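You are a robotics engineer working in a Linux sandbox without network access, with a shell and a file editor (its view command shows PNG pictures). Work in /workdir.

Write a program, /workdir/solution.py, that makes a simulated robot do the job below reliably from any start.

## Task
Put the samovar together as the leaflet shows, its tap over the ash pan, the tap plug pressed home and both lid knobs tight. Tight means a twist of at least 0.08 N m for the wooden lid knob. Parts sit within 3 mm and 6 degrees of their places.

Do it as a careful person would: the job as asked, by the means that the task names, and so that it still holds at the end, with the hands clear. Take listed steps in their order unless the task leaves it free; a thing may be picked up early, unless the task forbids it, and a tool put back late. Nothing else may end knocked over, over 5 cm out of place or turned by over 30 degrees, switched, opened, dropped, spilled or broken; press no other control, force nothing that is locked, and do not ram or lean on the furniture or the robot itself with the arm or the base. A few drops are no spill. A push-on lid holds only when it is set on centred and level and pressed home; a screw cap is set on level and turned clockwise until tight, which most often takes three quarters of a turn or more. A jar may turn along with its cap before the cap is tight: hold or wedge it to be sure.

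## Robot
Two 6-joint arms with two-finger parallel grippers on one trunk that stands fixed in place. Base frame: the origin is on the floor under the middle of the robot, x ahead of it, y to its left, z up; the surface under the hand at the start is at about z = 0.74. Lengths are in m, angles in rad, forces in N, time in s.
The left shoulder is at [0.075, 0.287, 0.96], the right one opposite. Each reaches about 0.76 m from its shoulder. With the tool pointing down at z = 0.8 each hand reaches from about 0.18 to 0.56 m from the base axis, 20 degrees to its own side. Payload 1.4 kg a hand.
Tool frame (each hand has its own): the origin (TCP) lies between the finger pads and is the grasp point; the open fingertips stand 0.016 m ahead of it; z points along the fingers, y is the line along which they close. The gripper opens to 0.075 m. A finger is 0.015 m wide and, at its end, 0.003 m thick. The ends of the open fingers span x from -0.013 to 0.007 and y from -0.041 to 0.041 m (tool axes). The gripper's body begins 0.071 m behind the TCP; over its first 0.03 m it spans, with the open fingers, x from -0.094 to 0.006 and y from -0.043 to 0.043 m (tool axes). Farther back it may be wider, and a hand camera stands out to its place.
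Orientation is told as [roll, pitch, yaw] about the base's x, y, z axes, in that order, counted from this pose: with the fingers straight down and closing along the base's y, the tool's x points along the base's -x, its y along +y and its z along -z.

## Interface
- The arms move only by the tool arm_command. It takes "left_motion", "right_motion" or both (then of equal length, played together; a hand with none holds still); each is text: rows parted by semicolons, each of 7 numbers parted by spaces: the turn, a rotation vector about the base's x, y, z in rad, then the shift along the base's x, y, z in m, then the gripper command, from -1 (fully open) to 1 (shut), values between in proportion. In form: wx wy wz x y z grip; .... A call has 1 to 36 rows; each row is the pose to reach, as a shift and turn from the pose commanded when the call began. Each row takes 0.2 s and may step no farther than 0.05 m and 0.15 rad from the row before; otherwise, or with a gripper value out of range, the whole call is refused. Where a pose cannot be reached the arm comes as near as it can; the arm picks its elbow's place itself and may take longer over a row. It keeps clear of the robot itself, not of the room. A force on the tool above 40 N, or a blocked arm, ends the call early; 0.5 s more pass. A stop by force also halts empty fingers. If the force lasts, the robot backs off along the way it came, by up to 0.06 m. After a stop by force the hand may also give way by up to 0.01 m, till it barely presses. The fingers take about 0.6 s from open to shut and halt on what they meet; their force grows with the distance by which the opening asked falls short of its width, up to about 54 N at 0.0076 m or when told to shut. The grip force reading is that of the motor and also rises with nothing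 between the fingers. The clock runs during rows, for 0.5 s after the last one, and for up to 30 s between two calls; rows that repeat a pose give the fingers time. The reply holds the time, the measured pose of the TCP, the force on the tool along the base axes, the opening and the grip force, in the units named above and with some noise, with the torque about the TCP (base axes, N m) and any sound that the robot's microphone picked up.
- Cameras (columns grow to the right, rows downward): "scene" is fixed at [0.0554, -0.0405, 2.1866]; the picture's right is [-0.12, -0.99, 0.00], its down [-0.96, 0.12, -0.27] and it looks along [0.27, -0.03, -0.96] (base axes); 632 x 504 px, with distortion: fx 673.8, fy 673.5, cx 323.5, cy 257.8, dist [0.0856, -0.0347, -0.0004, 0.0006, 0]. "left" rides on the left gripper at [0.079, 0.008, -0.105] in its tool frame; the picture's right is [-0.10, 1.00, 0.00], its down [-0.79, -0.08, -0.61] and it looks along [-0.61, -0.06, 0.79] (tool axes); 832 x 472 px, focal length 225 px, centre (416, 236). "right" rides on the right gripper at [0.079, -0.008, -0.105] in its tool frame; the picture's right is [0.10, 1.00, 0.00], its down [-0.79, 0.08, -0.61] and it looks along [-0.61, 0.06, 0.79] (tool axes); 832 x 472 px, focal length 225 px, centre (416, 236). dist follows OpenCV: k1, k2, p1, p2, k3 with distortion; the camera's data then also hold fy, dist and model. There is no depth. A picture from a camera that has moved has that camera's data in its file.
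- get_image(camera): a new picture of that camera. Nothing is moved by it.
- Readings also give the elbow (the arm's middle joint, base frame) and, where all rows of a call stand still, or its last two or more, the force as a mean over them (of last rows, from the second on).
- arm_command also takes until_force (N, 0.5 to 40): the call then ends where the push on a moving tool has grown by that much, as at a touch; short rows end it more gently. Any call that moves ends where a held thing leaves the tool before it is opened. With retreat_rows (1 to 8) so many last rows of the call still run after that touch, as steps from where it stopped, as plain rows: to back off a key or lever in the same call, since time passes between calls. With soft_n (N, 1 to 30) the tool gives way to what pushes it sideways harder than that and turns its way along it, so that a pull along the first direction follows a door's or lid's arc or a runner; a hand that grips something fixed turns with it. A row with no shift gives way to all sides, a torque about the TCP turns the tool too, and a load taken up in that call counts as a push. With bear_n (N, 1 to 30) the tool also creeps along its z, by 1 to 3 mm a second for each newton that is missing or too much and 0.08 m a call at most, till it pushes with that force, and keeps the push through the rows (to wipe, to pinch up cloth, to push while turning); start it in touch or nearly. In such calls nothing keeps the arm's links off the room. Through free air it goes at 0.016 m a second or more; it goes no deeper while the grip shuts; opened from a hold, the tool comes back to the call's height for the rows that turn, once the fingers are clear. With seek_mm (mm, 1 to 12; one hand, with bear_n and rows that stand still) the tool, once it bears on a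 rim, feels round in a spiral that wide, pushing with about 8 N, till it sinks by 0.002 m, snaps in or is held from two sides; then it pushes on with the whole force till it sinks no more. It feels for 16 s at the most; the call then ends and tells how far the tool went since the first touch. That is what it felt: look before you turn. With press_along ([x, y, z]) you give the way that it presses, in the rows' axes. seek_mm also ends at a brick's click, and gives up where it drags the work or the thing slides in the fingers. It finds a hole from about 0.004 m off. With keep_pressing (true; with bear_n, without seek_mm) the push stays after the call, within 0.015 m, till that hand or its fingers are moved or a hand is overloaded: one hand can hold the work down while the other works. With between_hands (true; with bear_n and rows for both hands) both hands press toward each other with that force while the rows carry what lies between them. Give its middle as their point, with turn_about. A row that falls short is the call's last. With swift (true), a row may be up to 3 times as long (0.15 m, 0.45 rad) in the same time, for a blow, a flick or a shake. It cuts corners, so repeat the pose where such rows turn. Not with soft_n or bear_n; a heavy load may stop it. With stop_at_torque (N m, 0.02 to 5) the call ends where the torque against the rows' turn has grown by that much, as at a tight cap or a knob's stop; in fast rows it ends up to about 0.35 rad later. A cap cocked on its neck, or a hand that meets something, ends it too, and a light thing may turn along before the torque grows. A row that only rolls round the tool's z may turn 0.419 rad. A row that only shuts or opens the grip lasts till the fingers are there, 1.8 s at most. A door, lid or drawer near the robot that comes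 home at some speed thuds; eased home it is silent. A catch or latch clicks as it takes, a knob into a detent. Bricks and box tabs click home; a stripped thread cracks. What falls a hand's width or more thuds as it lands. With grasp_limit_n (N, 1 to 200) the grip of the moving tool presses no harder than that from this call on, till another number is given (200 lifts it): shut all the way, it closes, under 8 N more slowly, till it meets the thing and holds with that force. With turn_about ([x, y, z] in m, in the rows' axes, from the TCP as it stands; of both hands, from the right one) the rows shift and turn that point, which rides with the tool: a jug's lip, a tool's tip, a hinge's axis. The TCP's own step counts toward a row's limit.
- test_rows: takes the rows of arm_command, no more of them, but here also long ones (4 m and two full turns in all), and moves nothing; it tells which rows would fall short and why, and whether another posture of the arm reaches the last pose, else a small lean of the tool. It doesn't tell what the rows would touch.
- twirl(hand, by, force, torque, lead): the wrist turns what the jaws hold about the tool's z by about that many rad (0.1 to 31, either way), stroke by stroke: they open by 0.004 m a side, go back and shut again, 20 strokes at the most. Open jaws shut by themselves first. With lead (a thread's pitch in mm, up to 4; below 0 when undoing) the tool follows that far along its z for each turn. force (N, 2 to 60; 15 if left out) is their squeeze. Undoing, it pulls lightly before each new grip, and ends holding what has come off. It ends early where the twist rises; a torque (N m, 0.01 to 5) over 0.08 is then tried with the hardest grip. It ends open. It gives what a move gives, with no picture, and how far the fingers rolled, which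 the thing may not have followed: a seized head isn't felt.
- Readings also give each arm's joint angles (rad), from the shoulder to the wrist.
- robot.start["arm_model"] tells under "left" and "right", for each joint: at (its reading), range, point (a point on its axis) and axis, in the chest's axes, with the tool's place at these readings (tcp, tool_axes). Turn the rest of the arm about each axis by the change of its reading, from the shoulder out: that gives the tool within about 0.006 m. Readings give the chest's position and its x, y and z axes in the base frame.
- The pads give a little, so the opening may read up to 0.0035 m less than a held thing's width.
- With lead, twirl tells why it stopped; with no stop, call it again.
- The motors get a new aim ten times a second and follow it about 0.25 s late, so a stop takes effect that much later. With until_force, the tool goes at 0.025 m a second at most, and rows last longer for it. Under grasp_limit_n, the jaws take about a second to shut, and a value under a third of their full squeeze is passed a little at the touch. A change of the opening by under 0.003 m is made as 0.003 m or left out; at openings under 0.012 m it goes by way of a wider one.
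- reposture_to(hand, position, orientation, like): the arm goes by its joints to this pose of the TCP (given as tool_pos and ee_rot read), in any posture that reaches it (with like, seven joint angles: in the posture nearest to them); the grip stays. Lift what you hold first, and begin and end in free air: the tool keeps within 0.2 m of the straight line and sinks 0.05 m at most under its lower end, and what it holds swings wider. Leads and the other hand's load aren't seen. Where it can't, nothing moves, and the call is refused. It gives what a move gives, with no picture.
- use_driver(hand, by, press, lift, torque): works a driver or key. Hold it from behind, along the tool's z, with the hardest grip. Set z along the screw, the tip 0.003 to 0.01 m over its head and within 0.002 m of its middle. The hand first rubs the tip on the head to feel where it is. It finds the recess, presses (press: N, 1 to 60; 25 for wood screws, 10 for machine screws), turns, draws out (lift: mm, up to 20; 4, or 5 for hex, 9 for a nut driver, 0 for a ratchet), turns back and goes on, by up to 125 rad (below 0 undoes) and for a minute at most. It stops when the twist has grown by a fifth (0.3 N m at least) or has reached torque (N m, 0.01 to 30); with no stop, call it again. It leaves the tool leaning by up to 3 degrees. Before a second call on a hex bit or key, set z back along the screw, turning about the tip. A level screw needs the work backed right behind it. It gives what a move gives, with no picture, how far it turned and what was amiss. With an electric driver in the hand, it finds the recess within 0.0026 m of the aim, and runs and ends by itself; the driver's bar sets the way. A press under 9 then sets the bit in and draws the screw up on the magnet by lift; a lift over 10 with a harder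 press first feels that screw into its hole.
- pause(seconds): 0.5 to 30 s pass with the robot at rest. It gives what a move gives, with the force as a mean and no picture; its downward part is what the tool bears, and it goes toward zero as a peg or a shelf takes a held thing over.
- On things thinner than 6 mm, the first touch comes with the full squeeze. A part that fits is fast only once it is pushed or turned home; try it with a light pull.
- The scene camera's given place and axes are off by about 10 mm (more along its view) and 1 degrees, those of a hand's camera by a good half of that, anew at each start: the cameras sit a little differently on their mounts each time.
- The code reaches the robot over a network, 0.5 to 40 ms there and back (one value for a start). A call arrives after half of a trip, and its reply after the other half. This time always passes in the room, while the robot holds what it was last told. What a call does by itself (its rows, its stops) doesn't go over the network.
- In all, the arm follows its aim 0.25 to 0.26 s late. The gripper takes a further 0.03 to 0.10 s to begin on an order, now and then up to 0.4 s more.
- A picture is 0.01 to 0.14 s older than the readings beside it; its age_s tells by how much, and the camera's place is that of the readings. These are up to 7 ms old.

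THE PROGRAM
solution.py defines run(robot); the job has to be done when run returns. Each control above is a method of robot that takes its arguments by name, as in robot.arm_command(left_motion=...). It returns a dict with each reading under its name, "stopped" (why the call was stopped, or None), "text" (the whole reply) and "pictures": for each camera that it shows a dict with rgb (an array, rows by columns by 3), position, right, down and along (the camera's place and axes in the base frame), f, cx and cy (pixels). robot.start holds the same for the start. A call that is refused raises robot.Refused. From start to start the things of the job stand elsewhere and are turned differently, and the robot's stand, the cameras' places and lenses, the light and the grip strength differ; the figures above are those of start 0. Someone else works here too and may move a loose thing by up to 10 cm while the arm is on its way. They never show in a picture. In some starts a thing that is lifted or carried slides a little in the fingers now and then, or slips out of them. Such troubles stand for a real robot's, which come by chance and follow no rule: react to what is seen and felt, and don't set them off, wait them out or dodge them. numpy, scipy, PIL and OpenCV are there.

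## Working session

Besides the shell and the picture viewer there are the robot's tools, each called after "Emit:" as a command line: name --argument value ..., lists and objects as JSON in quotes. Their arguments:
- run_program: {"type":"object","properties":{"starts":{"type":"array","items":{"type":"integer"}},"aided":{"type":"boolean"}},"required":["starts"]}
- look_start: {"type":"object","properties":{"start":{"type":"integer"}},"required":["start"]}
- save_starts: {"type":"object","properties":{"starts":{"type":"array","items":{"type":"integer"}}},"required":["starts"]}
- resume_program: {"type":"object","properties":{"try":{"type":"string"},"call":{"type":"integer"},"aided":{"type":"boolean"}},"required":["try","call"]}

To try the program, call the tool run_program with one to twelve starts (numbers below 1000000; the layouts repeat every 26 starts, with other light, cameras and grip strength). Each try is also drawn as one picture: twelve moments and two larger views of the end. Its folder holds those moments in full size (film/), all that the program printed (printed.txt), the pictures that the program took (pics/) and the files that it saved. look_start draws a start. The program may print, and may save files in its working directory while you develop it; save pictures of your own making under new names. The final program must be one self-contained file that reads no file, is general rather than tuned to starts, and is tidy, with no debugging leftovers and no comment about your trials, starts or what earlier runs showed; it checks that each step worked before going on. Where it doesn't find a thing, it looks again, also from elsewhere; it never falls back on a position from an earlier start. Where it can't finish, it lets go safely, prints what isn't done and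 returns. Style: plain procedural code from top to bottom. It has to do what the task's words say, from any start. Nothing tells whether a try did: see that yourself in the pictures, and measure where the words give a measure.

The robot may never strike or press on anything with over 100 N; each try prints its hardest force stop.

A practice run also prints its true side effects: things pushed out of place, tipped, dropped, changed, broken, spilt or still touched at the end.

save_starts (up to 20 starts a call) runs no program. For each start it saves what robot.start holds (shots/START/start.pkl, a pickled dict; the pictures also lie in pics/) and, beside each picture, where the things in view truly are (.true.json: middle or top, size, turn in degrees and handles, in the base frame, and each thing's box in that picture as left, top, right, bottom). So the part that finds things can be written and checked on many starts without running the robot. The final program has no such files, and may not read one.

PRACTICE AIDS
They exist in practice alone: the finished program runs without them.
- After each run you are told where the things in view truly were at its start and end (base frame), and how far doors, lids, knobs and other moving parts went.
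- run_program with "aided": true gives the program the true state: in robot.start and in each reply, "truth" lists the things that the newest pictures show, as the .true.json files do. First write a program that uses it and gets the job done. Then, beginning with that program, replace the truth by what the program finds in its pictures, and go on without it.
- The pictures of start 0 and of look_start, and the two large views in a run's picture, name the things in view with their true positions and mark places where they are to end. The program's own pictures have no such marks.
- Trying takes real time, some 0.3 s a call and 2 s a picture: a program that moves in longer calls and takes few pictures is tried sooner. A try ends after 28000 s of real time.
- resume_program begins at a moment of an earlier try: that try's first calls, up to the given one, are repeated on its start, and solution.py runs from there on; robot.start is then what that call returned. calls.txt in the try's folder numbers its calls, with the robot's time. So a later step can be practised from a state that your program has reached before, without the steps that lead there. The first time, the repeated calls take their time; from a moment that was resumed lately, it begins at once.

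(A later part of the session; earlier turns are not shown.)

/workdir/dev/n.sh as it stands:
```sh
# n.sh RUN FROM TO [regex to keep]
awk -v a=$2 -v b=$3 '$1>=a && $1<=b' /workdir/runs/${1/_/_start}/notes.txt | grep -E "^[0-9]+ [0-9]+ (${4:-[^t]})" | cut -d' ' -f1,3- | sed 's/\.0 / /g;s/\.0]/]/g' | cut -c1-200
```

Emit:
run_program --starts '[27,28,29,30,31,34,35,37,38,39,47,48]' --aided true

```text
start 27: the program ran to its end; ended at 1411 s after 787 calls; force stops 0; side effects: none; picture: runs/032_start27/film.png
truly, at the start (base frame, m): samovar firebox middle [0.598, 0.042, 0.768], turned -175.0 degrees; ash pan middle [0.353, 0.145, 0.752], turned -134.0 degrees; fire grate middle [0.526, 0.382, 0.75], turned -101.0 degrees; brass boiler middle [0.7, 0.339, 0.826], turned 97.0 degrees; boiler lid middle [0.547, -0.202, 0.751], turned 87.0 degrees; teapot crown middle [0.396, 0.0, 0.759], turned 160.0 degrees; enamel teapot middle [0.509, -0.436, 0.778], turned 2.0 degrees; tea strainer middle [0.337, -0.113, 0.756], turned 120.0 degrees; enamel teapot lid middle [0.364, -0.377, 0.754], turned 68.0 degrees; tap plug middle [0.54, 0.283, 0.769], turned -67.0 degrees; wooden lid knob middle [0.283, 0.035, 0.751], turned 171.0 degrees; wooden lid knob middle [0.304, 0.361, 0.751], turned -118.0 degrees; key block middle [0.54, 0.283, 0.748], turned -67.0 degrees
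truly, at the end (base frame, m): samovar firebox middle [0.333, 0.141, 0.768], turned -164.0 degrees; ash pan middle [0.327, 0.164, 0.766], turned -164.0 degrees; brass boiler middle [0.325, 0.164, 0.87], turned -164.0 degrees; boiler lid middle [0.333, 0.139, 0.924], turned -164.0 degrees; enamel teapot middle [0.334, 0.139, 1.001], turned -163.0 degrees; tea strainer middle [0.334, 0.139, 1.026], turned 151.0 degrees; enamel teapot lid middle [0.335, 0.14, 1.05], turned 177.0 degrees; tap plug middle [0.307, 0.229, 0.857], turned -165.0 degrees; wooden lid knob middle [0.279, 0.124, 0.934], turned 124.0 degrees
gauge [-3.9 -1.2 -2.4] median 2.0 teapot(6mm 0deg) missing []
done 12 off:
calls 787 time 1410.5 cpu 137

start 28: the program ran to its end; ended at 1699 s after 970 calls; force stops 0; side effects: none; picture: runs/032_start28/film.png
truly, at the start (base frame, m): samovar firebox middle [0.542, 0.034, 0.768], turned -153.0 degrees; ash pan middle [0.388, 0.063, 0.752], turned -11.0 degrees; fire grate middle [0.397, 0.238, 0.75], turned 41.0 degrees; brass boiler middle [0.683, 0.406, 0.826], turned 68.0 degrees; boiler lid middle [0.522, -0.17, 0.751], turned -171.0 degrees; teapot crown middle [0.286, -0.018, 0.759], turned 18.0 degrees; enamel teapot middle [0.499, -0.379, 0.778], turned 149.0 degrees; tea strainer middle [0.386, -0.2, 0.756], turned 69.0 degrees; enamel teapot lid middle [0.329, -0.364, 0.754], turned -136.0 degrees; tap plug middle [0.296, 0.217, 0.769], turned -59.0 degrees; wooden lid knob middle [0.244, 0.109, 0.751], turned 145.0 degrees; wooden lid knob middle [0.289, 0.435, 0.751], turned 135.0 degrees; key block middle [0.296, 0.217, 0.748], turned -59.0 degrees
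truly, at the end (base frame, m): samovar firebox middle [0.301, -0.005, 0.768], turned 151.0 degrees; brass boiler middle [0.315, 0.019, 0.87], turned 151.0 degrees; boiler lid middle [0.303, -0.004, 0.924], turned 152.0 degrees; teapot crown middle [0.303, -0.004, 0.954], turned 19.0 degrees; enamel teapot middle [0.303, -0.003, 1.001], turned 151.0 degrees; tea strainer middle [0.303, -0.003, 1.026], turned 88.0 degrees; enamel teapot lid middle [0.303, -0.002, 1.05], turned -45.0 degrees; wooden lid knob middle [0.254, 0.023, 0.934], turned -152.0 degrees; wooden lid knob middle [0.352, -0.03, 0.934], turned 137.0 degrees; key block middle [0.297, 0.217, 0.748], turned -60.0 degrees
gauge [-17.2 2.3 7.9] median 1.4 teapot(6mm 1deg) grate(4mm 0deg) missing []
done 12 off:
calls 970 time 1699.0 cpu 154

start 29: the program ran to its end; ended at 1283 s after 727 calls; force stops 0; side effects: none; picture: runs/032_start29/film.png
truly, at the start (base frame, m): samovar firebox middle [0.518, 0.07, 0.768], turned 13.0 degrees; ash pan middle [0.3, 0.165, 0.752], turned 140.0 degrees; fire grate middle [0.541, 0.557, 0.75], turned 77.0 degrees; brass boiler middle [0.503, 0.281, 0.826], turned -100.0 degrees; boiler lid middle [0.581, -0.164, 0.751], turned 179.0 degrees; teapot crown middle [0.372, -0.011, 0.759], turned 65.0 degrees; enamel teapot middle [0.497, -0.358, 0.778], turned 46.0 degrees; tea strainer middle [0.381, -0.211, 0.756], turned 111.0 degrees; enamel teapot lid middle [0.278, -0.018, 0.754], turned 96.0 degrees; tap plug middle [0.492, 0.432, 0.769], turned -80.0 degrees; wooden lid knob middle [0.398, 0.525, 0.751], turned 59.0 degrees; wooden lid knob middle [0.327, 0.288, 0.751], turned 150.0 degrees; key block middle [0.492, 0.432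, 0.748], turned -80.0 degrees
truly, at the end (base frame, m): samovar firebox middle [0.283, 0.122, 0.768], turned -179.0 degrees; ash pan middle [0.283, 0.145, 0.766], turned -179.0 degrees; brass boiler middle [0.282, 0.146, 0.87], turned 179.0 degrees; boiler lid middle [0.282, 0.121, 0.924], turned 179.0 degrees; enamel teapot middle [0.283, 0.121, 1.001], turned 179.0 degrees; tea strainer middle [0.283, 0.122, 1.026], turned 140.0 degrees; enamel teapot lid middle [0.283, 0.122, 1.05], turned 80.0 degrees; tap plug middle [0.284, 0.214, 0.857], turned 179.0 degrees; wooden lid knob middle [0.226, 0.122, 0.934], turned -32.0 degrees; key block middle [0.492, 0.432, 0.748], turned -80.0 degrees
gauge [-8.0 2.7 -7.0] median 1.3 teapot(5mm -1deg) missing []
done 12 off: boiler [1.5 2.0 0.0] -2deg tilt0
calls 727 time 1283.3 cpu 134

start 30: the program ran to its end; ended at 1922 s after 1118 calls; force stops 0; side effects: none; picture: runs/032_start30/film.png
truly, at the start (base frame, m): samovar firebox middle [0.523, -0.111, 0.768], turned -103.0 degrees; ash pan middle [0.295, 0.153, 0.752], turned -145.0 degrees; fire grate middle [0.406, 0.384, 0.75], turned 119.0 degrees; brass boiler middle [0.564, 0.145, 0.826], turned -80.0 degrees; boiler lid middle [0.515, -0.306, 0.751], turned -8.0 degrees; teapot crown middle [0.374, 0.009, 0.759], turned -12.0 degrees; enamel teapot middle [0.522, -0.473, 0.778], turned 163.0 degrees; tea strainer middle [0.323, -0.195, 0.756], turned -143.0 degrees; enamel teapot lid middle [0.331, -0.449, 0.754], turned 76.0 degrees; tap plug middle [0.342, 0.277, 0.769], turned -108.0 degrees; wooden lid knob middle [0.261, -0.087, 0.751], turned 115.0 degrees; wooden lid knob middle [0.283, 0.008, 0.751], turned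 -71.0 degrees; key block middle [0.342, 0.277, 0.748], turned -108.0 degrees
truly, at the end (base frame, m): samovar firebox middle [0.31, 0.031, 0.768], turned 167.0 degrees; ash pan middle [0.316, 0.053, 0.766], turned 167.0 degrees; brass boiler middle [0.317, 0.056, 0.87], turned 167.0 degrees; boiler lid middle [0.31, 0.032, 0.924], turned -15.0 degrees; teapot crown middle [0.31, 0.032, 0.954], turned -12.0 degrees; enamel teapot middle [0.311, 0.031, 1.001], turned 166.0 degrees; tea strainer middle [0.31, 0.032, 1.026], turned -128.0 degrees; enamel teapot lid middle [0.31, 0.033, 1.05], turned -179.0 degrees; tap plug middle [0.332, 0.122, 0.857], turned 166.0 degrees; wooden lid knob middle [0.256, 0.046, 0.934], turned 174.0 degrees; wooden lid knob middle [0.364, 0.018, 0.934], turned 153.0 degrees; key block middle [0.343, 0.277, 0.748], turned -107.0 degrees
gauge [-12.4 0.2 -22.3] median 1.9  missing []
done 12 off:
calls 1118 time 1922.2 cpu 161

start 31: the program ran to its end; ended at 1598 s after 898 calls; force stops 0; side effects: none; picture: runs/032_start31/film.png
truly, at the start (base frame, m): samovar firebox middle [0.513, 0.044, 0.768], turned 4.0 degrees; ash pan middle [0.387, 0.243, 0.752], turned 141.0 degrees; fire grate middle [0.579, 0.508, 0.75], turned 32.0 degrees; brass boiler middle [0.625, 0.283, 0.826], turned -20.0 degrees; boiler lid middle [0.487, -0.173, 0.751], turned -27.0 degrees; teapot crown middle [0.318, -0.079, 0.759], turned 167.0 degrees; enamel teapot middle [0.541, -0.392, 0.778], turned 162.0 degrees; tea strainer middle [0.345, -0.286, 0.756], turned 180.0 degrees; enamel teapot lid middle [0.303, -0.204, 0.754], turned 145.0 degrees; tap plug middle [0.407, 0.417, 0.769], turned -101.0 degrees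; wooden lid knob middle [0.333, 0.394, 0.751], turned -47.0 degrees; wooden lid knob middle [0.283, 0.317, 0.751], turned -56.0 degrees; key block middle [0.407, 0.417, 0.748], turned -101.0 degrees
truly, at the end (base frame, m): samovar firebox middle [0.335, 0.078, 0.768], turned 166.0 degrees; ash pan middle [0.339, 0.101, 0.766], turned 166.0 degrees; brass boiler middle [0.34, 0.101, 0.87], turned 166.0 degrees; boiler lid middle [0.333, 0.075, 0.924], turned -14.0 degrees; teapot crown middle [0.333, 0.076, 0.954], turned -73.0 degrees; enamel teapot middle [0.333, 0.077, 1.001], turned 166.0 degrees; tea strainer middle [0.334, 0.077, 1.026], turned -163.0 degrees; enamel teapot lid middle [0.334, 0.077, 1.05], turned 161.0 degrees; tap plug middle [0.357, 0.167, 0.857], turned 165.0 degrees; wooden lid knob middle [0.278, 0.089, 0.934], turned -90.0 degrees; wooden lid knob middle [0.387, 0.061, 0.934], turned -41.0 degrees; key block middle [0.407, 0.417, 0.748], turned -101.0 degrees
gauge [-13.4 -1.1 -1.1] median 1.9  missing []
Trying again, since the left arm stopped in row 9 (left hand): the held thing left the tool.
Trying again, since the right arm stopped in row 7 (right hand): the held thing left the tool.
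Trying again, since the right arm stopped in row 7 (right hand): the held thing left the tool.
Trying again, since the left arm stopped in row 7 (left hand): the held thing left the tool.
Trying again, since the fingers missed the strainer.
done 12 off: boiler [0.7 2.5 0.0] 0deg tilt0
calls 898 time 1597.5 cpu 156

start 34: the program ran to its end; ended at 1431 s after 808 calls; force stops 0; side effects: none; picture: runs/032_start34/film.png
truly, at the start (base frame, m): samovar firebox middle [0.546, 0.022, 0.768], turned 90.0 degrees; ash pan middle [0.295, 0.208, 0.752], turned -98.0 degrees; fire grate middle [0.515, 0.441, 0.75], turned -101.0 degrees; brass boiler middle [0.497, 0.231, 0.826], turned -85.0 degrees; boiler lid middle [0.529, -0.152, 0.751], turned 95.0 degrees; teapot crown middle [0.261, -0.256, 0.759], turned -77.0 degrees; enamel teapot middle [0.451, -0.388, 0.778], turned -61.0 degrees; tea strainer middle [0.399, -0.034, 0.756], turned 105.0 degrees; enamel teapot lid middle [0.403, -0.144, 0.754], turned 10.0 degrees; tap plug middle [0.382, 0.411, 0.769], turned -119.0 degrees; wooden lid knob middle [0.237, 0.123, 0.751], turned 80.0 degrees; wooden lid knob middle [0.256, 0.306, 0.751], turned -127.0 degrees; key block middle [0.382, 0.411, 0.748], turned -119.0 degrees
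truly, at the end (base frame, m): samovar firebox middle [0.295, 0.078, 0.768], turned 165.0 degrees; brass boiler middle [0.303, 0.101, 0.87], turned 163.0 degrees; boiler lid middle [0.296, 0.076, 0.924], turned 163.0 degrees; teapot crown middle [0.296, 0.076, 0.954], turned -34.0 degrees; enamel teapot middle [0.296, 0.077, 1.001], turned 162.0 degrees; tea strainer middle [0.297, 0.076, 1.026], turned 103.0 degrees; enamel teapot lid middle [0.297, 0.076, 1.05], turned 8.0 degrees; tap plug middle [0.323, 0.166, 0.857], turned 162.0 degrees; wooden lid knob middle [0.243, 0.092, 0.934], turned 95.0 degrees; wooden lid knob middle [0.35, 0.059, 0.934], turned 35.0 degrees; key block middle [0.384, 0.411, 0.748], turned -119.0 degrees
gauge [-13.9 -0.5 4.9] median 2.0 teapot(5mm 0deg) missing []
Trying again, since the knob 2 moved as the fingers shut.
done 12 off:
calls 808 time 1431.4 cpu 150

start 35: the program ran to its end; ended at 1614 s after 942 calls; force stops 0; side effects: none; picture: runs/032_start35/film.png
truly, at the start (base frame, m): samovar firebox middle [0.519, -0.067, 0.768], turned 168.0 degrees; ash pan middle [0.372, -0.007, 0.752], turned 14.0 degrees; fire grate middle [0.53, 0.364, 0.75], turned 7.0 degrees; brass boiler middle [0.607, 0.154, 0.826], turned -84.0 degrees; boiler lid middle [0.646, -0.285, 0.751], turned 61.0 degrees; teapot crown middle [0.395, -0.203, 0.759], turned 146.0 degrees; enamel teapot middle [0.537, -0.485, 0.778], turned -33.0 degrees; tea strainer middle [0.377, -0.422, 0.756], turned 144.0 degrees; enamel teapot lid middle [0.483, -0.315, 0.754], turned 115.0 degrees; tap plug middle [0.451, 0.21, 0.769], turned -74.0 degrees; wooden lid knob middle [0.45, 0.06, 0.751], turned 3.0 degrees;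 wooden lid knob middle [0.39, 0.16, 0.751], turned 74.0 degrees; key block middle [0.451, 0.21, 0.748], turned -74.0 degrees
truly, at the end (base frame, m): samovar firebox middle [0.37, 0.047, 0.768], turned -179.0 degrees; brass boiler middle [0.369, 0.074, 0.87], turned -178.0 degrees; boiler lid middle [0.369, 0.049, 0.924], turned -178.0 degrees; teapot crown middle [0.37, 0.049, 0.954], turned 176.0 degrees; enamel teapot middle [0.371, 0.05, 1.001], turned -178.0 degrees; tea strainer middle [0.371, 0.051, 1.026], turned -140.0 degrees; enamel teapot lid middle [0.371, 0.051, 1.05], turned 160.0 degrees; wooden lid knob middle [0.313, 0.047, 0.934], turned 110.0 degrees; wooden lid knob middle [0.425, 0.052, 0.934], turned 169.0 degrees; key block middle [0.453, 0.21, 0.748], turned -74.0 degrees
gauge [-16.3 -3.0 -16.3] median 0.8 teapot(6mm -0deg) missing []
Trying again, since the knob 2 moved as the fingers shut.
Trying again, since the knob 1 is not where it was.
done 12 off:
calls 942 time 1614.1 cpu 146

start 37: the program ran to its end; ended at 1677 s after 967 calls; force stops 0; side effects: none; picture: runs/032_start37/film.png
truly, at the start (base frame, m): samovar firebox middle [0.54, 0.052, 0.768], turned -127.0 degrees; ash pan middle [0.366, 0.119, 0.752], turned -92.0 degrees; fire grate middle [0.424, 0.241, 0.75], turned 47.0 degrees; brass boiler middle [0.614, 0.301, 0.826], turned 2.0 degrees; boiler lid middle [0.579, -0.217, 0.751], turned -2.0 degrees; teapot crown middle [0.354, -0.442, 0.759], turned -102.0 degrees; enamel teapot middle [0.539, -0.443, 0.778], turned -12.0 degrees; tea strainer middle [0.448, -0.114, 0.756], turned -21.0 degrees; enamel teapot lid middle [0.444, -0.291, 0.754], turned 27.0 degrees;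 tap plug middle [0.375, 0.358, 0.769], turned -98.0 degrees; wooden lid knob middle [0.389, 0.034, 0.751], turned -160.0 degrees; wooden lid knob middle [0.35, 0.25, 0.751], turned -72.0 degrees; key block middle [0.375, 0.358, 0.748], turned -98.0 degrees
truly, at the end (base frame, m): samovar firebox middle [0.334, -0.016, 0.768], turned 165.0 degrees; brass boiler middle [0.341, 0.01, 0.87], turned 165.0 degrees; boiler lid middle [0.336, -0.016, 0.924], turned -15.0 degrees; teapot crown middle [0.335, -0.016, 0.954], turned -27.0 degrees; enamel teapot middle [0.336, -0.016, 1.001], turned 165.0 degrees; tea strainer middle [0.336, -0.015, 1.026], turned -65.0 degrees; enamel teapot lid middle [0.335, -0.015, 1.05], turned 73.0 degrees; tap plug middle [0.359, 0.075, 0.857], turned 166.0 degrees; wooden lid knob middle [0.282, -0.001, 0.934], turned -102.0 degrees; wooden lid knob middle [0.39, -0.03, 0.934], turned -179.0 degrees; key block middle [0.376, 0.358, 0.748], turned -98.0 degrees
gauge [-13.8 -3.6 0.9] median 1.7 teapot(6mm 1deg) missing []
done 12 off:
calls 967 time 1677.3 cpu 152

start 38: the program ran to its end; ended at 1358 s after 717 calls; force stops 0; side effects: none; picture: runs/032_start38/film.png
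truly, at the start (base frame, m): samovar firebox middle [0.515, 0.002, 0.768], turned -88.0 degrees; ash pan middle [0.417, 0.207, 0.752], turned -7.0 degrees; fire grate middle [0.343, 0.453, 0.75], turned -11.0 degrees; brass boiler middle [0.743, 0.147, 0.826], turned 178.0 degrees; boiler lid middle [0.519, -0.158, 0.751], turned 92.0 degrees; teapot crown middle [0.4, -0.015, 0.759], turned 103.0 degrees; enamel teapot middle [0.588, -0.339, 0.778], turned 52.0 degrees; tea strainer middle [0.348, -0.121, 0.756], turned -99.0 degrees; enamel teapot lid middle [0.332, -0.436, 0.754], turned -151.0 degrees; tap plug middle [0.56, 0.308, 0.769], turned -128.0 degrees; wooden lid knob middle [0.492, 0.402, 0.751], turned -102.0 degrees; wooden lid knob middle [0.49, 0.355, 0.751], turned -108.0 degrees
truly, at the end (base frame, m): samovar firebox middle [0.326, 0.107, 0.768], turned -179.0 degrees; brass boiler middle [0.326, 0.131, 0.87], turned -180.0 degrees; boiler lid middle [0.326, 0.105, 0.924], turned -180.0 degrees; teapot crown middle [0.325, 0.106, 0.954], turned 29.0 degrees; enamel teapot middle [0.325, 0.105, 1.001], turned 180.0 degrees; tea strainer middle [0.326, 0.106, 1.026], turned -118.0 degrees; enamel teapot lid middle [0.325, 0.107, 1.05], turned -46.0 degrees; tap plug middle [0.325, 0.199, 0.857], turned -179.0 degrees; wooden lid knob middle [0.27, 0.105, 0.934], turned -147.0 degrees; wooden lid knob middle [0.382, 0.106, 0.934], turned 177.0 degrees
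gauge [-7.4 -1.9 -2.1] median 2.4 teapot(7mm -1deg) boiler(4mm 1deg) missing []
Trying again, since the strainer is not where it was.
done 12 off:
calls 717 time 1357.7 cpu 139

start 39: the program ran to its end; ended at 1582 s after 905 calls; force stops 0; side effects: none; picture: runs/032_start39/film.png
truly, at the start (base frame, m): samovar firebox middle [0.534, -0.012, 0.768], turned -89.0 degrees; ash pan middle [0.373, 0.145, 0.752], turned -31.0 degrees; fire grate middle [0.607, 0.432, 0.75], turned 65.0 degrees; brass boiler middle [0.556, 0.195, 0.826], turned -92.0 degrees; boiler lid middle [0.57, -0.181, 0.751], turned 106.0 degrees; teapot crown middle [0.385, -0.055, 0.759], turned -57.0 degrees; enamel teapot middle [0.536, -0.4, 0.778], turned 58.0 degrees; tea strainer middle [0.321, -0.367, 0.756], turned 3.0 degrees; enamel teapot lid middle [0.4, -0.299, 0.754], turned -178.0 degrees; tap plug middle [0.311, 0.272, 0.769], turned -126.0 degrees; wooden lid knob middle [0.416, 0.287, 0.751], turned 107.0 degrees; wooden lid knob middle [0.364, 0.37, 0.751], turned -120.0 degrees; key block middle [0.311, 0.272, 0.748], turned -126.0 degrees
truly, at the end (base frame, m): samovar firebox middle [0.334, 0.041, 0.768], turned 165.0 degrees; ash pan middle [0.342, 0.063, 0.766], turned 165.0 degrees; brass boiler middle [0.339, 0.068, 0.87], turned 165.0 degrees; boiler lid middle [0.331, 0.042, 0.924], turned 166.0 degrees; teapot crown middle [0.333, 0.042, 0.954], turned -55.0 degrees; enamel teapot middle [0.334, 0.042, 1.001], turned 166.0 degrees; tea strainer middle [0.334, 0.044, 1.026], turned 109.0 degrees; enamel teapot lid middle [0.334, 0.043, 1.05], turned -131.0 degrees; tap plug middle [0.356, 0.133, 0.857], turned 164.0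 degrees; wooden lid knob middle [0.277, 0.055, 0.934], turned 110.0 degrees; wooden lid knob middle [0.385, 0.028, 0.934], turned -57.0 degrees; key block middle [0.313, 0.273, 0.748], turned -126.0 degrees
gauge [-14.6 -0.2 5.8] median 2.3 teapot(6mm -0deg) missing []
done 12 off: boiler [2.2 -1.4 0.0] 0deg tilt0
calls 905 time 1582.2 cpu 132

start 47: the program ran to its end; ended at 456 s after 199 calls; force stops 1, the hardest at 40 N; side effects: none; picture: runs/032_start47/film.png
truly, at the start (base frame, m): samovar firebox middle [0.604, -0.021, 0.768], turned -98.0 degrees; ash pan middle [0.387, 0.186, 0.752], turned -115.0 degrees; fire grate middle [0.449, 0.48, 0.75], turned 145.0 degrees; brass boiler middle [0.605, 0.18, 0.826], turned -92.0 degrees; boiler lid middle [0.509, -0.224, 0.751], turned 23.0 degrees; teapot crown middle [0.474, 0.019, 0.759], turned 166.0 degrees; enamel teapot middle [0.532, -0.414, 0.778], turned -156.0 degrees; tea strainer middle [0.313, -0.215, 0.756], turned -152.0 degrees; enamel teapot lid middle [0.359, -0.096, 0.754], turned -26.0 degrees; tap plug middle [0.475, 0.371, 0.769], turned -77.0 degrees; wooden lid knob middle [0.288, -0.045, 0.751], turned 69.0 degrees; wooden lid knob middle [0.696, 0.314, 0.751], turned 101.0 degrees; key block middle [0.475, 0.371, 0.748], turned -77.0 degrees
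truly, at the end (base frame, m): samovar firebox middle [0.397, 0.095, 0.784], turned -111.0 degrees; ash pan middle [0.467, 0.262, 0.752], turned -90.0 degrees; fire grate middle [0.449, 0.48, 0.75], turned 145.0 degrees; brass boiler middle [0.605, 0.18, 0.826], turned -92.0 degrees; boiler lid middle [0.509, -0.224, 0.751], turned 23.0 degrees; teapot crown middle [0.42, 0.014, 0.761], turned 134.0 degrees; enamel teapot middle [0.532, -0.414, 0.778], turned -156.0 degrees; tea strainer middle [0.313, -0.215, 0.756], turned -152.0 degrees; enamel teapot lid middle [0.359, -0.096, 0.754], turned -26.0 degrees; tap plug middle [0.475, 0.371, 0.769], turned -77.0 degrees; wooden lid knob middle [0.288, -0.045, 0.751], turned 69.0 degrees; wooden lid knob middle [0.696, 0.314, 0.751], turned 101.0 degrees; key block middle [0.475, 0.371, 0.748], turned -77.0 degrees
gauge [0.6 1.6 -10.0] median 2.4 teapot(5mm -1deg) missing []
Trying again, since the left arm stopped in row 9 (left hand): the arm was blocked.
Trying again, since the left arm stopped in row 8 (left hand): the force on the tool passed its limit at 40 N (the readings are from after the stop).
Trying again, since the firebox was not found.
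Trying again, since the firebox was not found.
Trying again, since the fingers missed the firebox.
Trying again, since the firebox is not where it was.
Trying again, since the firebox was not found.
sert DEV.troubles < 7  # DEV
                                                           ^^^^^^^^^^^^^^^^
AssertionError

done 0 off:
calls 199 time 456.4 cpu 76

start 48: the program ran to its end; ended at 1369 s after 743 calls; force stops 0; side effects: none; picture: runs/032_start48/film.png
truly, at the start (base frame, m): samovar firebox middle [0.519, -0.023, 0.768], turned -80.0 degrees; ash pan middle [0.37, 0.019, 0.752], turned -28.0 degrees; fire grate middle [0.56, 0.41, 0.75], turned 144.0 degrees; brass boiler middle [0.637, 0.199, 0.826], turned 71.0 degrees; boiler lid middle [0.423, -0.241, 0.751], turned 9.0 degrees; teapot crown middle [0.228, -0.061, 0.759], turned -34.0 degrees; enamel teapot middle [0.54, -0.458, 0.778], turned 67.0 degrees; tea strainer middle [0.252, -0.185, 0.756], turned -52.0 degrees; enamel teapot lid middle [0.365, -0.427, 0.754], turned -110.0 degrees; tap plug middle [0.388, 0.323, 0.769], turned -67.0 degrees; wooden lid knob middle [0.353, 0.17, 0.751], turned -2.0 degrees; wooden lid knob middle [0.267, 0.409, 0.751], turned 23.0 degrees; key block middle [0.388, 0.323, 0.748], turned -67.0 degrees
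truly, at the end (base frame, m): samovar firebox middle [0.279, 0.168, 0.768], turned -179.0 degrees; brass boiler middle [0.279, 0.192, 0.87], turned -179.0 degrees; boiler lid middle [0.28, 0.166, 0.924], turned 1.0 degrees; teapot crown middle [0.28, 0.166, 0.954], turned 100.0 degrees; enamel teapot middle [0.28, 0.166, 1.001], turned -178.0 degrees; tea strainer middle [0.28, 0.166, 1.026], turned 9.0 degrees; enamel teapot lid middle [0.28, 0.167, 1.05], turned -4.0 degrees; tap plug middle [0.278, 0.26, 0.857], turned 0.0 degrees; wooden lid knob middle [0.224, 0.165, 0.934], turned -31.0 degrees; wooden lid knob middle [0.336, 0.168, 0.934], turned -82.0 degrees; key block middle [0.39, 0.323, 0.748], turned -68.0 degrees
gauge [-4.9 -1.4 -6.4] median 1.9 teapot(8mm -1deg) boiler(4mm -1deg) plug(2mm -7deg) missing []
Trying again, since the left arm fell short.
done 12 off:
calls 743 time 1368.5 cpu 129
```

```bash
cd /workdir/dev; ./n.sh 032_47 0 135 'site|plan|follow|grip|hold|slide|down|TROUBLE|REPLY|CHECK|steer' | cut -c1-230
```

```text
1 follow right 18 [1 -5 11 -6 -19 5] [-1 -1 1 -1 1 -1] 0.00 1
2 follow left 4 [-1 -5 4 0 4 0] [-1 -1 1 1 -1 -1] 0.00 1
4 follow left 8 [-6 7 -11 9 -5 -10] [1 1 -1 -1 -1 1] 0.00 1
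6 follow left 8 [-1 5 -10 8 -5 -1] [1 -1 1 -1 1 1] 0.00 1
8 follow left 6 [-3 -2 8 -7 2 2] [1 -1 1 1 -1 -1] 0.00 1
10 follow left 11 [4 2 -3 1 2 7] [1 -1 1 1 1 1] 0.00 1
12 follow left 11 [3 3 -3 0 4 6] [-1 -1 1 -1 -1 -1] 0.00 1
14 follow left 11 [-2 -1 -2 -2 2 -2] [1 1 1 -1 -1 -1] 0.00 1
15 follow right 19 [-1 2 -3 7 6 -3] [1 1 -1 1 -1 1] 0.00 1
17 follow right 8 [-3 2 1 9 -1 1] [-1 1 -1 -1 1 -1] 0.00 1
19 follow right 8 [2 7 -10 11 -8 -3] [-1 -1 1 -1 -1 -1] 0.00 1
21 follow right 6 [2 7 -8 11 3 0] [-1 -1 1 1 1 1] 0.00 1
23 follow right 11 [-4 -3 5 -2 -4 -7] [-1 -1 1 1 -1 -1] 0.00 1
25 follow right 11 [-6 -2 6 -3 -3 -7] [1 -1 1 -1 1 1] 0.00 1
26 site [32.1 12] 180.00 16.52 ['pan']
26 CHECKPOINT pan
26 plan pan 3.02 left 15.00 False [47 26] [-19 31 29 14 2 8] [-5 41 11 23 -1 -4]
27 follow right 11 [-6 -2 -3 3 -3 -5] [-1 1 1 -1 1 1] 0.00 1
28 follow left 16 [-0 6 -6 -6 -3 -0] [-1 1 1 -1 1 1] 0.00 1
30 follow left 4 [-2 -1 4 -13 0 -2] [-1 1 1 -1 -1 -1] 0.00 1
31 steer left [0.9 -1.7 -0.5] [-0.3 -0.4 -0.1] 0.86
32 follow left 5 [-0 4 -4 -5 1 3] [-1 1 1 -1 1 -1] 0.00 0
33 steer left [2 -0.9 -0.5] [-0.1 -0.3 -0.2] 1.53
34 follow left 7 [0 -1 2 -8 1 -2] [-0.5 1 0.4 -1 0.5 -0.3] 0.00 0
34 steer left [1.5 -0.2 0.1] [-0.1 -0.3 -0] 1.04
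35 follow left 6 [0 2 0 -3 0 3] [-0.3 0.5 0.3 -1 0.3 1] 0.00 0
35 steer left [0.7 0.6 -0.5] [0 -0 0.1] 0.66
36 grip pan 61.50 61.40 60.00
38 follow left 8 [-3 1 1 1 1 -4] [1 -1 -1 1 1 1] 0.08 1
39 slide pan 0.54 0.54 0.12 [0 0.2 0.1] [0.2 -0.1 0]
39 hold pan 61.50 [0.1 1.2 0.2] [0.3 -0.2 0.1] tilt 0.63 z 36.22 mass 0.08
40 follow left 8 [0 -0 6 -5 -3 -1] [1 1 -1 1 -1 -1] 0.08 1
41 slide pan 0.56 0.56 0.12 [-0.1 0 0.2] [0.1 0.1 0.2]
41 hold pan 61.50 [0.1 1.1 0.1] [0.3 -0.2 0.1] tilt 0.24 z 36.33 mass 0.08
42 follow left 5 [1 4 -10 2 1 -2] [1 1 1 -1 -1 1] 0.08 1
42 steer left [2.7 -0.4 0.5] [-0.2 -0.2 0.2] 0.58
43 follow left 5 [0 7 2 -2 -2 0] [1 1 1 -1 1 1] 0.08 0
43 down pan 0.20 0.22
44 follow left 3 [0 0 0 -2 2 0] [0.5 0.5 0.5 -0.5 0.5 0.4] 0.08 0
45 follow left 3 [2 0 0 0 0 0] [0.3 0.4 0.3 -0.4 0.3 0.2] 0.08 0
47 follow left 5 [0 4 -4 9 1 -0] [-1 -1 -1 1 -1 -1] 0.08 1
48 CHECKPOINT firebox
48 plan firebox 3.46 left 43.00 True [32.1 12] [-32 64 -34 17 -5 -4] [-19 21 38 26 43 86]
49 follow left 14 [-0 1 -6 7 4 5] [1 1 -1 1 -1 -1] 0.08 1
51 follow left 4 [-1 -4 10 -8 4 0] [-1 1 1 -1 1 1] 0.08 1
52 steer left [-0.9 0.3 -0.9] [-0.2 0.1 -0.1] 0.80
53 follow left 4 [0 -0 8 -5 -1 -0] [1 1 1 -1 1 -1] 0.08 0
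54 steer left [-0.8 1.4 -2.2] [0.2 0.1 0.1] 1.84
55 follow left 7 [0 2 -4 4 1 -2] [0.5 0.5 1 -0.5 -1 -0.4] 0.08 0
55 steer left [-0.2 -1.1 -0] [-0.2 0 -0.1] 0.77
56 grip firebox 65.50 68.40 59.50
58 REPLY arm_command stopped in row 9 (left hand): the arm was blocked; the commanded pose is now the measured one ["left joints allow a turn about the tool's z of: [2.094, -1.92]", 'stops so far: 1',
58 TROUBLE the left arm stopped in row 9 (left hand): the arm was blocked
59 REPLY arm_command stopped in row 8 (left hand): the force on the tool passed its limit at 40 N (the readings are from after the stop); the commanded pose is now the measured one ["left joints allow
59 TROUBLE the left arm stopped in row 8 (left hand): the force on the tool passed its limit at 40 N (the readings are from after the stop)
60 follow left 25 [-3 -15 -12 -19 -18 5] [1 -1 1 -1 -1 -1] 1.10 1
61 slide firebox 0.16 0.64 0.12 [2.9 10.2 0.7] [11.9 -3.4 -0]
61 slide firebox 0.64 0.64 0.04 [0 -0 -0] [-0 -0.1 0]
61 hold firebox 65.50 [3.3 10.7 1.5] [12.1 -3.6 -0] tilt 9.44 z 23.38 mass 1.16
62 follow left 9 [5 32 7 38 6 6] [1 1 -1 1 1 1] 1.16 1
62 steer left [-16.6 13.7 -16.6] [2.6 3.7 -0.3] 6.53
63 follow left 6 [0 30 5 45 0 2] [0.5 1 -0.5 1 0.5 0.5] 1.19 1
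64 follow left 13 [1 41 9 48 6 7] [-1 1 1 -1 -1 -1] 1.25 0
64 down firebox 20.86 10.17
65 follow left 3 [0 2 0 -3 -2 0] [-0.5 0.5 0.5 0.5 -0.4 -0.1] 1.25 0
66 follow left 3 [0 0 0 0 0 0] [-0.3 0.4 0.4 0.5 -0.3 -0] 1.25 0
68 follow left 6 [-2 -2 -3 -5 -4 -6] [1 -1 -1 1 1 1] 1.25 1
70 follow left 8 [-5 9 -10 3 -8 -6] [1 -1 -1 1 1 1] 1.20 1
71 follow left 16 [3 7 -13 7 3 1] [1 1 -1 1 1 1] 1.20 1
73 follow left 16 [-1 -3 6 -3 2 -3] [1 -1 1 -1 -1 -1] 1.18 1
74 follow right 19 [-2 -1 4 7 -1 1] [1 1 -1 -1 -1 -1] 0.00 1
76 follow right 19 [7 2 -1 1 6 4] [-1 -1 1 1 1 1] 0.00 1
77 follow left 23 [-2 -1 5 -2 4 3] [-1 1 1 -1 -1 -1] 1.17 1
79 follow left 7 [3 3 -5 5 3 3] [1 1 -1 1 1 1] 1.17 1
81 follow left 10 [-0 -2 4 9 4 -1] [1 1 -1 -1 -1 1] 1.17 1
83 follow left 7 [-2 8 -19 17 -1 1] [1 -1 1 -1 1 1] 1.17 1
85 follow left 5 [-3 6 -6 2 2 0] [1 -1 1 1 -1 -1] 1.17 1
87 follow left 12 [-1 -4 9 -6 1 0] [1 -1 1 1 1 1] 1.17 1
89 follow left 7 [-5 -1 6 0 3 -5] [-1 -1 1 -1 -1 -1] 1.17 1
91 follow left 10 [1 -6 -2 3 3 3] [1 1 1 -1 -1 -1] 1.17 1
92 follow right 18 [7 -5 9 -1 2 6] [1 1 -1 1 1 1] 0.00 1
94 follow right 7 [4 8 -10 11 5 1] [-1 1 -1 -1 1 -1] 0.00 1
96 follow right 7 [0 -3 6 8 -5 -7] [-1 1 -1 -1 -1 -1] 0.00 1
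98 follow right 7 [1 8 -8 8 -8 0] [-1 -1 1 1 -1 -1] 0.00 1
100 follow right 12 [2 1 4 -2 1 3] [-1 -1 1 1 -1 -1] 0.00 1
102 follow right 14 [-2 -1 -0 2 0 -4] [1 -1 1 -1 1 1] 0.00 1
103 TROUBLE the firebox was not found
104 follow right 5 [-0 -0 -2 6 0 -3] [-1 1 -1 1 -1 -1] 0.00 1
105 follow right 11 [3 -2 9 -7 2 7] [-1 -1 1 -1 -1 -1] 0.00 1
106 follow left 16 [3 4 -14 12 -3 1] [-1 1 -1 1 1 1] 1.17 1
108 follow left 16 [-3 -7 6 -3 -1 -5] [1 -1 1 -1 -1 -1] 1.17 1
109 follow right 21 [-4 -8 15 1 -1 -6] [1 1 -1 -1 -1 -1] 0.00 1
111 follow right 21 [1 -4 1 3 -3 -3] [-1 -1 1 1 1 1] 0.00 1
112 follow left 23 [-4 1 -4 3 0 -3] [-1 1 1 -1 -1 -1] 1.17 1
114 follow left 7 [0 -1 3 -1 0 -2] [1 1 -1 1 1 1] 1.17 1
116 follow left 9 [0 3 -2 6 -2 2] [-1 1 -1 -1 -1 1] 1.17 1
118 follow left 9 [-1 -2 1 8 -3 2] [1 -1 1 -1 1 1] 1.17 1
120 follow left 6 [2 -6 11 -3 0 7] [1 -1 1 1 -1 -1] 1.17 1
122 follow left 15 [-2 5 -7 7 -2 -2] [1 -1 1 1 1 1] 1.17 1
124 follow left 12 [2 -1 -1 2 3 1] [1 -1 1 -1 -1 -1] 1.17 1
126 follow left 9 [4 -0 -5 -0 2 2] [1 1 1 -1 -1 -1] 1.17 1
127 follow right 21 [-3 3 -0 -1 -0 -8] [1 1 -1 1 -1 1] 0.00 1
129 follow right 12 [-2 -8 18 -15 -1 0] [-1 1 -1 1 1 -1] 0.00 1
131 follow right 9 [1 3 -1 2 -2 -2] [-1 -1 1 -1 -1 -1] 0.00 1
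133 follow right 6 [1 3 -1 4 1 3] [-1 -1 -1 1 1 1] 0.00 1
135 follow right 15 [-3 -2 0 1 -3 -2] [-1 -1 1 1 -1 -1] 0.00 1
```

```bash
cd /workdir/dev; cat src/f_motion.py
```

```text
# ---------------------------------------------------------------- driving the soft joints

STIFFNESS = np.array([80, 80, 80, 10, 10, 10])
FRICTION = np.array([.6, .55, .75, .19, .185, .16])
FRICTION_SHARE = np.array([.18, .18, .13, .05, .05, .05])
DROOP = 0.045  # the share of the arm's own weight that the motors do not allow for
SCATTER = np.array([.0015, .002, .002, .002, .002, .002])
OPEN = 0.075


def read_pose(reply, hand):
    return pose(Rotation.from_euler("xyz", reply[hand + "_ee_rot"]).as_matrix(), reply[hand + "_tool_pos"]) @ DOWN


def read_arm(reply, hand):
    side = SIDE[hand]
    q = (np.delete(reply[hand + "_joint angles"], 2) - [0, 0, np.pi / 2, 0, np.pi / 2, 0]) * [-side, 1, 1, 1, -side, -side]
    load = load_torque(hand, q) * S.drive[hand].mass * S.drive[hand].carry
    strain = (inverse(hand, S.drive[hand].aim) - q - load / STIFFNESS) / [.005, .02, .012, .015, .015, .015]
    return SimpleNamespace(hand=hand, q=q, opening=reply[hand + "_gripper_width"],
                           strain=np.clip(strain, -1, 1), torque=own_weight(hand, q) + load)


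def take_in(reply):
    """Takes over the readings after a move."""
    for hand in SIDE:
        before, S.arm[hand] = S.arm[hand], read_arm(reply, hand)
        let_drift(hand, 0.01 + norm(S.arm[hand].q - before.q) / 0.6 + norm(S.arm[hand].torque - before.torque) / 5)


def held_by(hand):
    return next((name for name, parent in S.parent.items() if parent == hand), None)


def load_torque(hand, q):
    """The torques that hold up each kilogram of what is in the hand."""
    name = held_by(hand)
    if name is None:
        return np.zeros(6)
    return 9.81 * jacobian(hand, q, apply(forward(hand, q) @ S.offset[name], SHAPES[name].middle)[0])[2]


def friction_lag(hand, torque):
    return (FRICTION + FRICTION_SHARE * np.abs(torque)) / STIFFNESS + S.drive[hand].friction


def rows_to(hand, poses):
    drive = S.drive[hand]
    rows = np.c_[rvec(poses @ inv(drive.aim)), (poses - drive.aim)[:, :3, 3], np.full(len(poses), 1 - 2 * drive.opening / OPEN)]
    return "; ".join(" ".join(f"{value:.6f}" for value in row) for row in rows)


def reset_aim(hand, T, spread):
    """Takes T for the pose that a hand is commanded to, which the robot does not tell."""
    drive = S.drive[hand]
    drive.aim, drive.lag_doubt[:6], drive.lag_doubt[:, :6] = T, 0, 0
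    drive.lag_doubt[:6, :6] = np.diag(spread * np.array([1, 1, 1, 3, 3, 3])) ** 2


def send(hand, aims):
    """Plays joint aims as rows."""
    drive = S.drive[hand]
    poses, last = [], inverse(hand, drive.aim)
    for aim in np.clip(aims, LOWEST + 0.008, HIGHEST - 0.008):
        step = inv(forward(hand, last)) @ forward(hand, aim)
        count = int(max(norm(step[:3, 3]) / 0.046, norm(rvec(step)) / 0.14)) + 1
        poses.extend(forward(hand, np.linspace(last, aim, count + 1)[1:]))
        last = aim
    for first in range(0, len(poses), 36):
        batch = np.array(poses[first:first + 36])
        try:
            reply = S.robot.arm_command(**{hand + "_motion": rows_to(hand, batch)})
        except S.robot.Refused as refusal:
            raise Trouble(f"a move of the {hand} arm was refused: {refusal}")
        drive.aim, short = batch[-1], re.search(r"out of reach.*?rows? (\d+)", reply["text"])
        if reply["stopped"]:
            for each in SIDE:
                reset_aim(each, read_pose(reply, each), 0.02 if each == hand or held_by(each) else 0.001)
        elif short:
            reset_aim(hand, batch[int(short[1]) - 1], 0.015)
        take_in(reply)
        if reply["stopped"] or short:
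            raise Trouble(f"the {hand} arm {reply['stopped'] or 'fell short'}".split(";")[0])
    return reply


def follow(hand, path, carry=None, push=(0, 0, 0), free=True):
    """Takes the joints through a path of readings, one a row, each led by its friction, play and load.

    carry: the share of a held part's weight to bear. push: a force to apply. Both may go row by row.
    A move through free air teaches the commanded pose, each joint's friction and the mass in the hand.
    """
    drive, last = S.drive[hand], S.arm[hand].q
    way, run = 0.5 * S.arm[hand].strain, np.zeros(6)
    distance = norm(path[-1] - last)
    aims = []
    for q, share, force in zip(path, np.broadcast_to(drive.carry if carry is None else carry, len(path)),
                               np.broadcast_to(push, (len(path), 3))):
        moving = np.abs(q - last) > 1e-6
        run = np.where(moving & (run * (q - last) < 0), 0, run) + q - last
        way, last, drive.carry = np.where(moving, np.sign(run), way), q, share
        per_kilo, weight = share * load_torque(hand, q), own_weight(hand, q)
        load = drive.mass * per_kilo + force @ jacobian(hand, q, forward(hand, q)[:3, 3])[:3]
        friction = friction_lag(hand, weight + load)
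        goal = q + (PLAY - S.x[SLOT[hand, "play"]]) * (way - S.arm[hand].strain) * (run != 0)
        aims.append(goal + way * friction + (load + DROOP * weight) / STIFFNESS)
    reply = send(hand, aims + aims[-1:] * (2 if distance > 0.15 else 0))
    note("follow", hand, len(path), ((goal - S.arm[hand].q) * 1000).round(), way.round(1), drive.mass, int(free))  # DEV
    slid = (np.abs(run) > 0.7 * friction) & (aims[-1] > LOWEST + 0.008) & (aims[-1] < HIGHEST - 0.008)
    if free and slid.any():
        J = jacobian(hand, inverse(hand, drive.aim), drive.aim[:3, 3])
        H = np.c_[-np.linalg.pinv(np.r_[J[:3], drive.aim[:3, :3].T @ J[3:]]), np.diag(way), per_kilo / STIFFNESS]
        learn_lag(drive, H[slid], (goal - S.arm[hand].q)[slid], (SCATTER + 0.05 * friction)[slid])
    return reply


def learn_lag(drive, H, miss, scatter):
    """Updates what follow() teaches. A miss far beyond the expected counts little, since it comes from a touch."""
    spread = H @ drive.lag_doubt @ H.T + np.diag(scatter) ** 2
    spread += np.diag(np.maximum((miss / 2) ** 2 - np.diag(spread), 0))
    gain = drive.lag_doubt @ H.T @ inv(spread)
    change = gain @ miss
    drive.lag_doubt += np.diag([0.0001] * 3 + [0.0002] * 9 + [0]) ** 2 - gain @ H @ drive.lag_doubt
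    drive.aim = shift(*change[:3]) @ drive.aim @ pose(rot(change[3:6]))
    drive.friction += change[6:12]
    drive.mass += change[12]


def glide(corners, pace):
    """Rows along a line through these postures, at about pace rad a row, eased in and out."""
    corners = np.array(corners)
    lengths = np.r_[0, np.cumsum(np.abs(np.diff(corners, axis=0) * [1.3, 1.3, 1.3, 1, 1, .9]).max(1) + 1e-9)]
    count = int(lengths[-1] / pace) + 3
    speeds = np.minimum(np.minimum(np.arange(count) + 1, np.arange(count, 0, -1) - 0.5), 2.5)
    along = np.cumsum(speeds) / speeds.sum() * lengths[-1]
    return np.array([np.interp(along, lengths, joint) for joint in corners.T]).T


def set_grip(hand, opening):
    S.drive[hand].opening = min(opening, OPEN)
    send(hand, [inverse(hand, S.drive[hand].aim)] * 2)


def steer(hand, now, wanted, slack, easy=np.zeros(6), free=True):
    """Brings a pose that rides with the tool nearer to the wanted one. False if it is near enough.

    slack: the error to put up with along and about each axis; easy: a joint move that may be off too.
    Only the joints that are worth it move. They stick, so each takes a run-up for a short step.
    """
    arm = S.arm[hand]
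    J = jacobian(hand, arm.q + joint_error(arm), now[:3, 3])
    scale = inv(np.linalg.cholesky(np.diag(np.square(slack)) + np.outer(J @ easy, J @ easy)))
    error, J = scale @ np.r_[(wanted - now)[:3, 3], rvec(wanted @ inv(now))], scale @ J
    note("steer", hand, (wanted - now)[:3, 3] * 1000, np.degrees(rvec(wanted @ inv(now))), norm(error))  # DEV
    if norm(error) < 1:
        return False
    options = []
    for used in np.array(list(product((0, 1), repeat=6)))[1:]:
        step = np.linalg.solve((J * used).T @ (J * used) + 30 * np.eye(6), (J * used).T @ error)
        step = used * (np.clip(arm.q + step, LOWEST + 0.025, HIGHEST - 0.025) - arm.q)
        options.append((norm(error - J @ step) ** 2 + 0.5 * norm(J * used * SCATTER) ** 2 + 0.02 * used.sum(), step))
    step = min(options, key=lambda option: option[0])[1]
    run_up = 0.65 * friction_lag(hand, arm.torque) + 0.002
    way = np.where(np.arange(6) == 1, 1, np.sign(step))
    start = np.where((step != 0) & (np.abs(step) < run_up), step - way * run_up, 0)
    start = np.sign(start) * np.maximum(np.abs(start), 0.8 * run_up)
    follow(hand, [*[arm.q + start] * (2 if start.any() else 0), *glide([arm.q + start, arm.q + step], 0.02), arm.q + step], free=free)
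    return True


# ---------------------------------------------------------------- keeping clear

# Balls (mm) that cover the hand and its camera in the tool's axes, and the arm's links.
HAND_BALLS = np.array([*[(x, y, -79, 16) for x in (-80, -55, -30, -6) for y in (-29, 0, 29)],
                       *[(-44, 0, z, 33) for z in (-105, -135, -165, -195)],
                       (87, 0, -115, 27), (10, 0, -118, 12), (40, 0, -118, 12)]) / 1000
LINK_BALLS = {2: np.array([(80, 0, 1224, 58), *[(x, 0, 1284, 47) for x in (130, 180, 230, 280, 325)]]) / 1000,
              3: np.array([(399, 0, 1350, 48), (350, 0, 1320, 42)]) / 1000}


def arm_balls(hand, q, opening, levels=(15.5, 9, 1, -7, -15, -25, -35, -45, -53, -62, -70)):
    """Middles and radii of balls that cover an arm in these postures."""
    chain = twist(S.x[SLOT[hand, "base"]]) @ links(hand, q + joint_error(S.arm[hand]))
    fingers = np.vstack([finger_section(side, opening, z) for side in (-1, 1) for z in levels])
    groups = [(chain[5] @ FLANGE, np.r_[np.pad(fingers, ((0, 0), (0, 1))), HAND_BALLS])]
    groups += [(chain[k], balls) for k, balls in LINK_BALLS.items()]
    return np.concatenate([apply(T, b[:, :3]) for T, b in groups], -2), np.concatenate([b[:, 3] for _, b in groups])


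def room_around(points, radii, names):
    """The least gap between each set of balls and these parts."""
    gaps = np.full(points.shape[:-1], 0.05)
    for name in names:
        near = norm(points - apply(where(name), SHAPES[name].middle), axis=-1) - radii < SHAPES[name].radius + 0.05
        gaps[near] = np.minimum(gaps[near], gap_to(name, points[near]) - np.broadcast_to(radii, near.shape)[near])
    return gaps.min(-1)


def shelf_gap(points, radii):
    """The same for the arms' bases and the shelf that they stand on."""
    x, y, z = np.moveaxis(points, -1, 0)
    bases = norm([x - 0.07, np.abs(y) - 0.3, np.maximum(z - 0.98, 0)], axis=0) - 0.055
    return (np.minimum(np.maximum(x - 0.15, z - 0.9), bases) - radii).min(-1)


def arm_gap(hand, points, radii, posture):
    """The spare room between each set of balls and the other arm in this posture."""
    others, other_radii = arm_balls(OTHER[hand], posture, OPEN, (10, -25, -60))
    squares = (points ** 2).sum(-1)[..., None] + (others ** 2).sum(1) - 2 * points @ others.T
    return (np.sqrt(np.abs(squares)) - radii[:, None] - other_radii).min((-1, -2)) - 0.03


def clearance(hand, q, opening, close=(), other=None, without=None):
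    """The least gap round an arm and its load in each posture. The things in close may come 5 mm nearer."""
    points, radii = arm_balls(hand, q, opening)
    for name in S.parent:
        if rides_on(name, hand):
            load = apply(tool_at(S.arm[hand], q) @ inv(where(hand)) @ where(name), SHAPES[name].points)
            points, radii = np.concatenate([points, load], -2), np.r_[radii, np.zeros(load.shape[-2])]
    standing_parts = [name for name in S.parent if not rides_on(name, hand) and name != without]
    return np.min([
        (points[..., 2] - radii).min(-1) - TABLE + 0.005 * ("table" in close),
        shelf_gap(points, radii),
        arm_gap(hand, points, radii, S.arm[OTHER[hand]].q if other is None else other),
        room_around(points, radii, [name for name in standing_parts if name not in close]),
        room_around(points, radii, [name for name in standing_parts if name in close]) + 0.005], 0)


def meets_body(hand, poses):
    """Asks the robot whether it would refuse one of these tool poses as too near its own body."""
    poses = shift(x=-0.008, z=-0.008) @ forward(hand, joints_for(hand, np.array(poses)))
    return any("robot's body" in S.robot.test_rows(**{hand + "_motion": rows_to(hand, T[None])})["text"]
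               for T in poses if T[0, 3] < 0.3)


def route(hand, goal):
    """Postures that lead to the goal clear of everything, with the hand's slant kept."""
    start, opening = S.arm[hand].q, max(S.arm[hand].opening, S.drive[hand].opening)
    end_gaps = clearance(hand, np.array([start, goal]), opening)
    dice = np.random.default_rng(0)
    share = np.sort(np.clip(dice.uniform(-0.7, 0.6, (1500, 2)) * [1, -1] + [0, 1], 0, 1))
    detours = np.array([[0, -1, 0, 1, 0, 0], [0, 0, -1, 1, 0, 0], [1, 0, 0, 0, 0, 0], [0, 0, 0, -0.2 if held_by(hand) else -1, 0, 0]])
    sizes = dice.uniform([0, -0.7, -0.4, 0], [1, 0.6, 0.4, 0.6], (1500, 2, 4)) * dice.uniform(0.15, 1, (1500, 1, 1))
    vias = np.clip(start + share[..., None] * (goal - start) + sizes @ detours, LOWEST + 0.04, HIGHEST - 0.04)
    routes = [np.array([start, goal])] + [np.array([start, *via, goal]) for via in vias]
    routes.sort(key=lambda corners: norm(np.diff(corners[:, :4], axis=0), axis=1).sum())
    for wanted in 0.028, 0.012:
        for corners in routes:
            q = glide(corners, 0.05)
            need = np.minimum(wanted, (end_gaps - 0.003 + 0.08 * norm((q[:, None] - [start, goal])[..., :3], axis=2)).min(1))
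            if all((clearance(hand, q[k], opening) >= need[k]).all() for k in (slice(1, None, 5), slice(None))):
                return corners
    raise Trouble(f"the {hand} arm has no free way")


def travel(hand, goal):
    if np.abs(goal - S.arm[hand].q).max() > 0.03:
        follow(hand, glide(route(hand, goal), 0.085 if held_by(hand) else 0.12))


def tool_pose(hand, bearing, reach, z, heading, slant):
    """A tool pose seen from the arm's own base; angles count outward."""
    side = SIDE[hand]
    return (shift(.06, .3 * side) @ spin(side * bearing) @ shift(reach, 0, z)
            @ spin(side * heading) @ spin(-slant, (0, 1, 0)) @ DOWN)


def parked(hand):
    return inverse(hand, tool_pose(hand, 0.95, 0.25, 0.99, 0, 0.15))


def park(hand):
    travel(hand, parked(hand))
```

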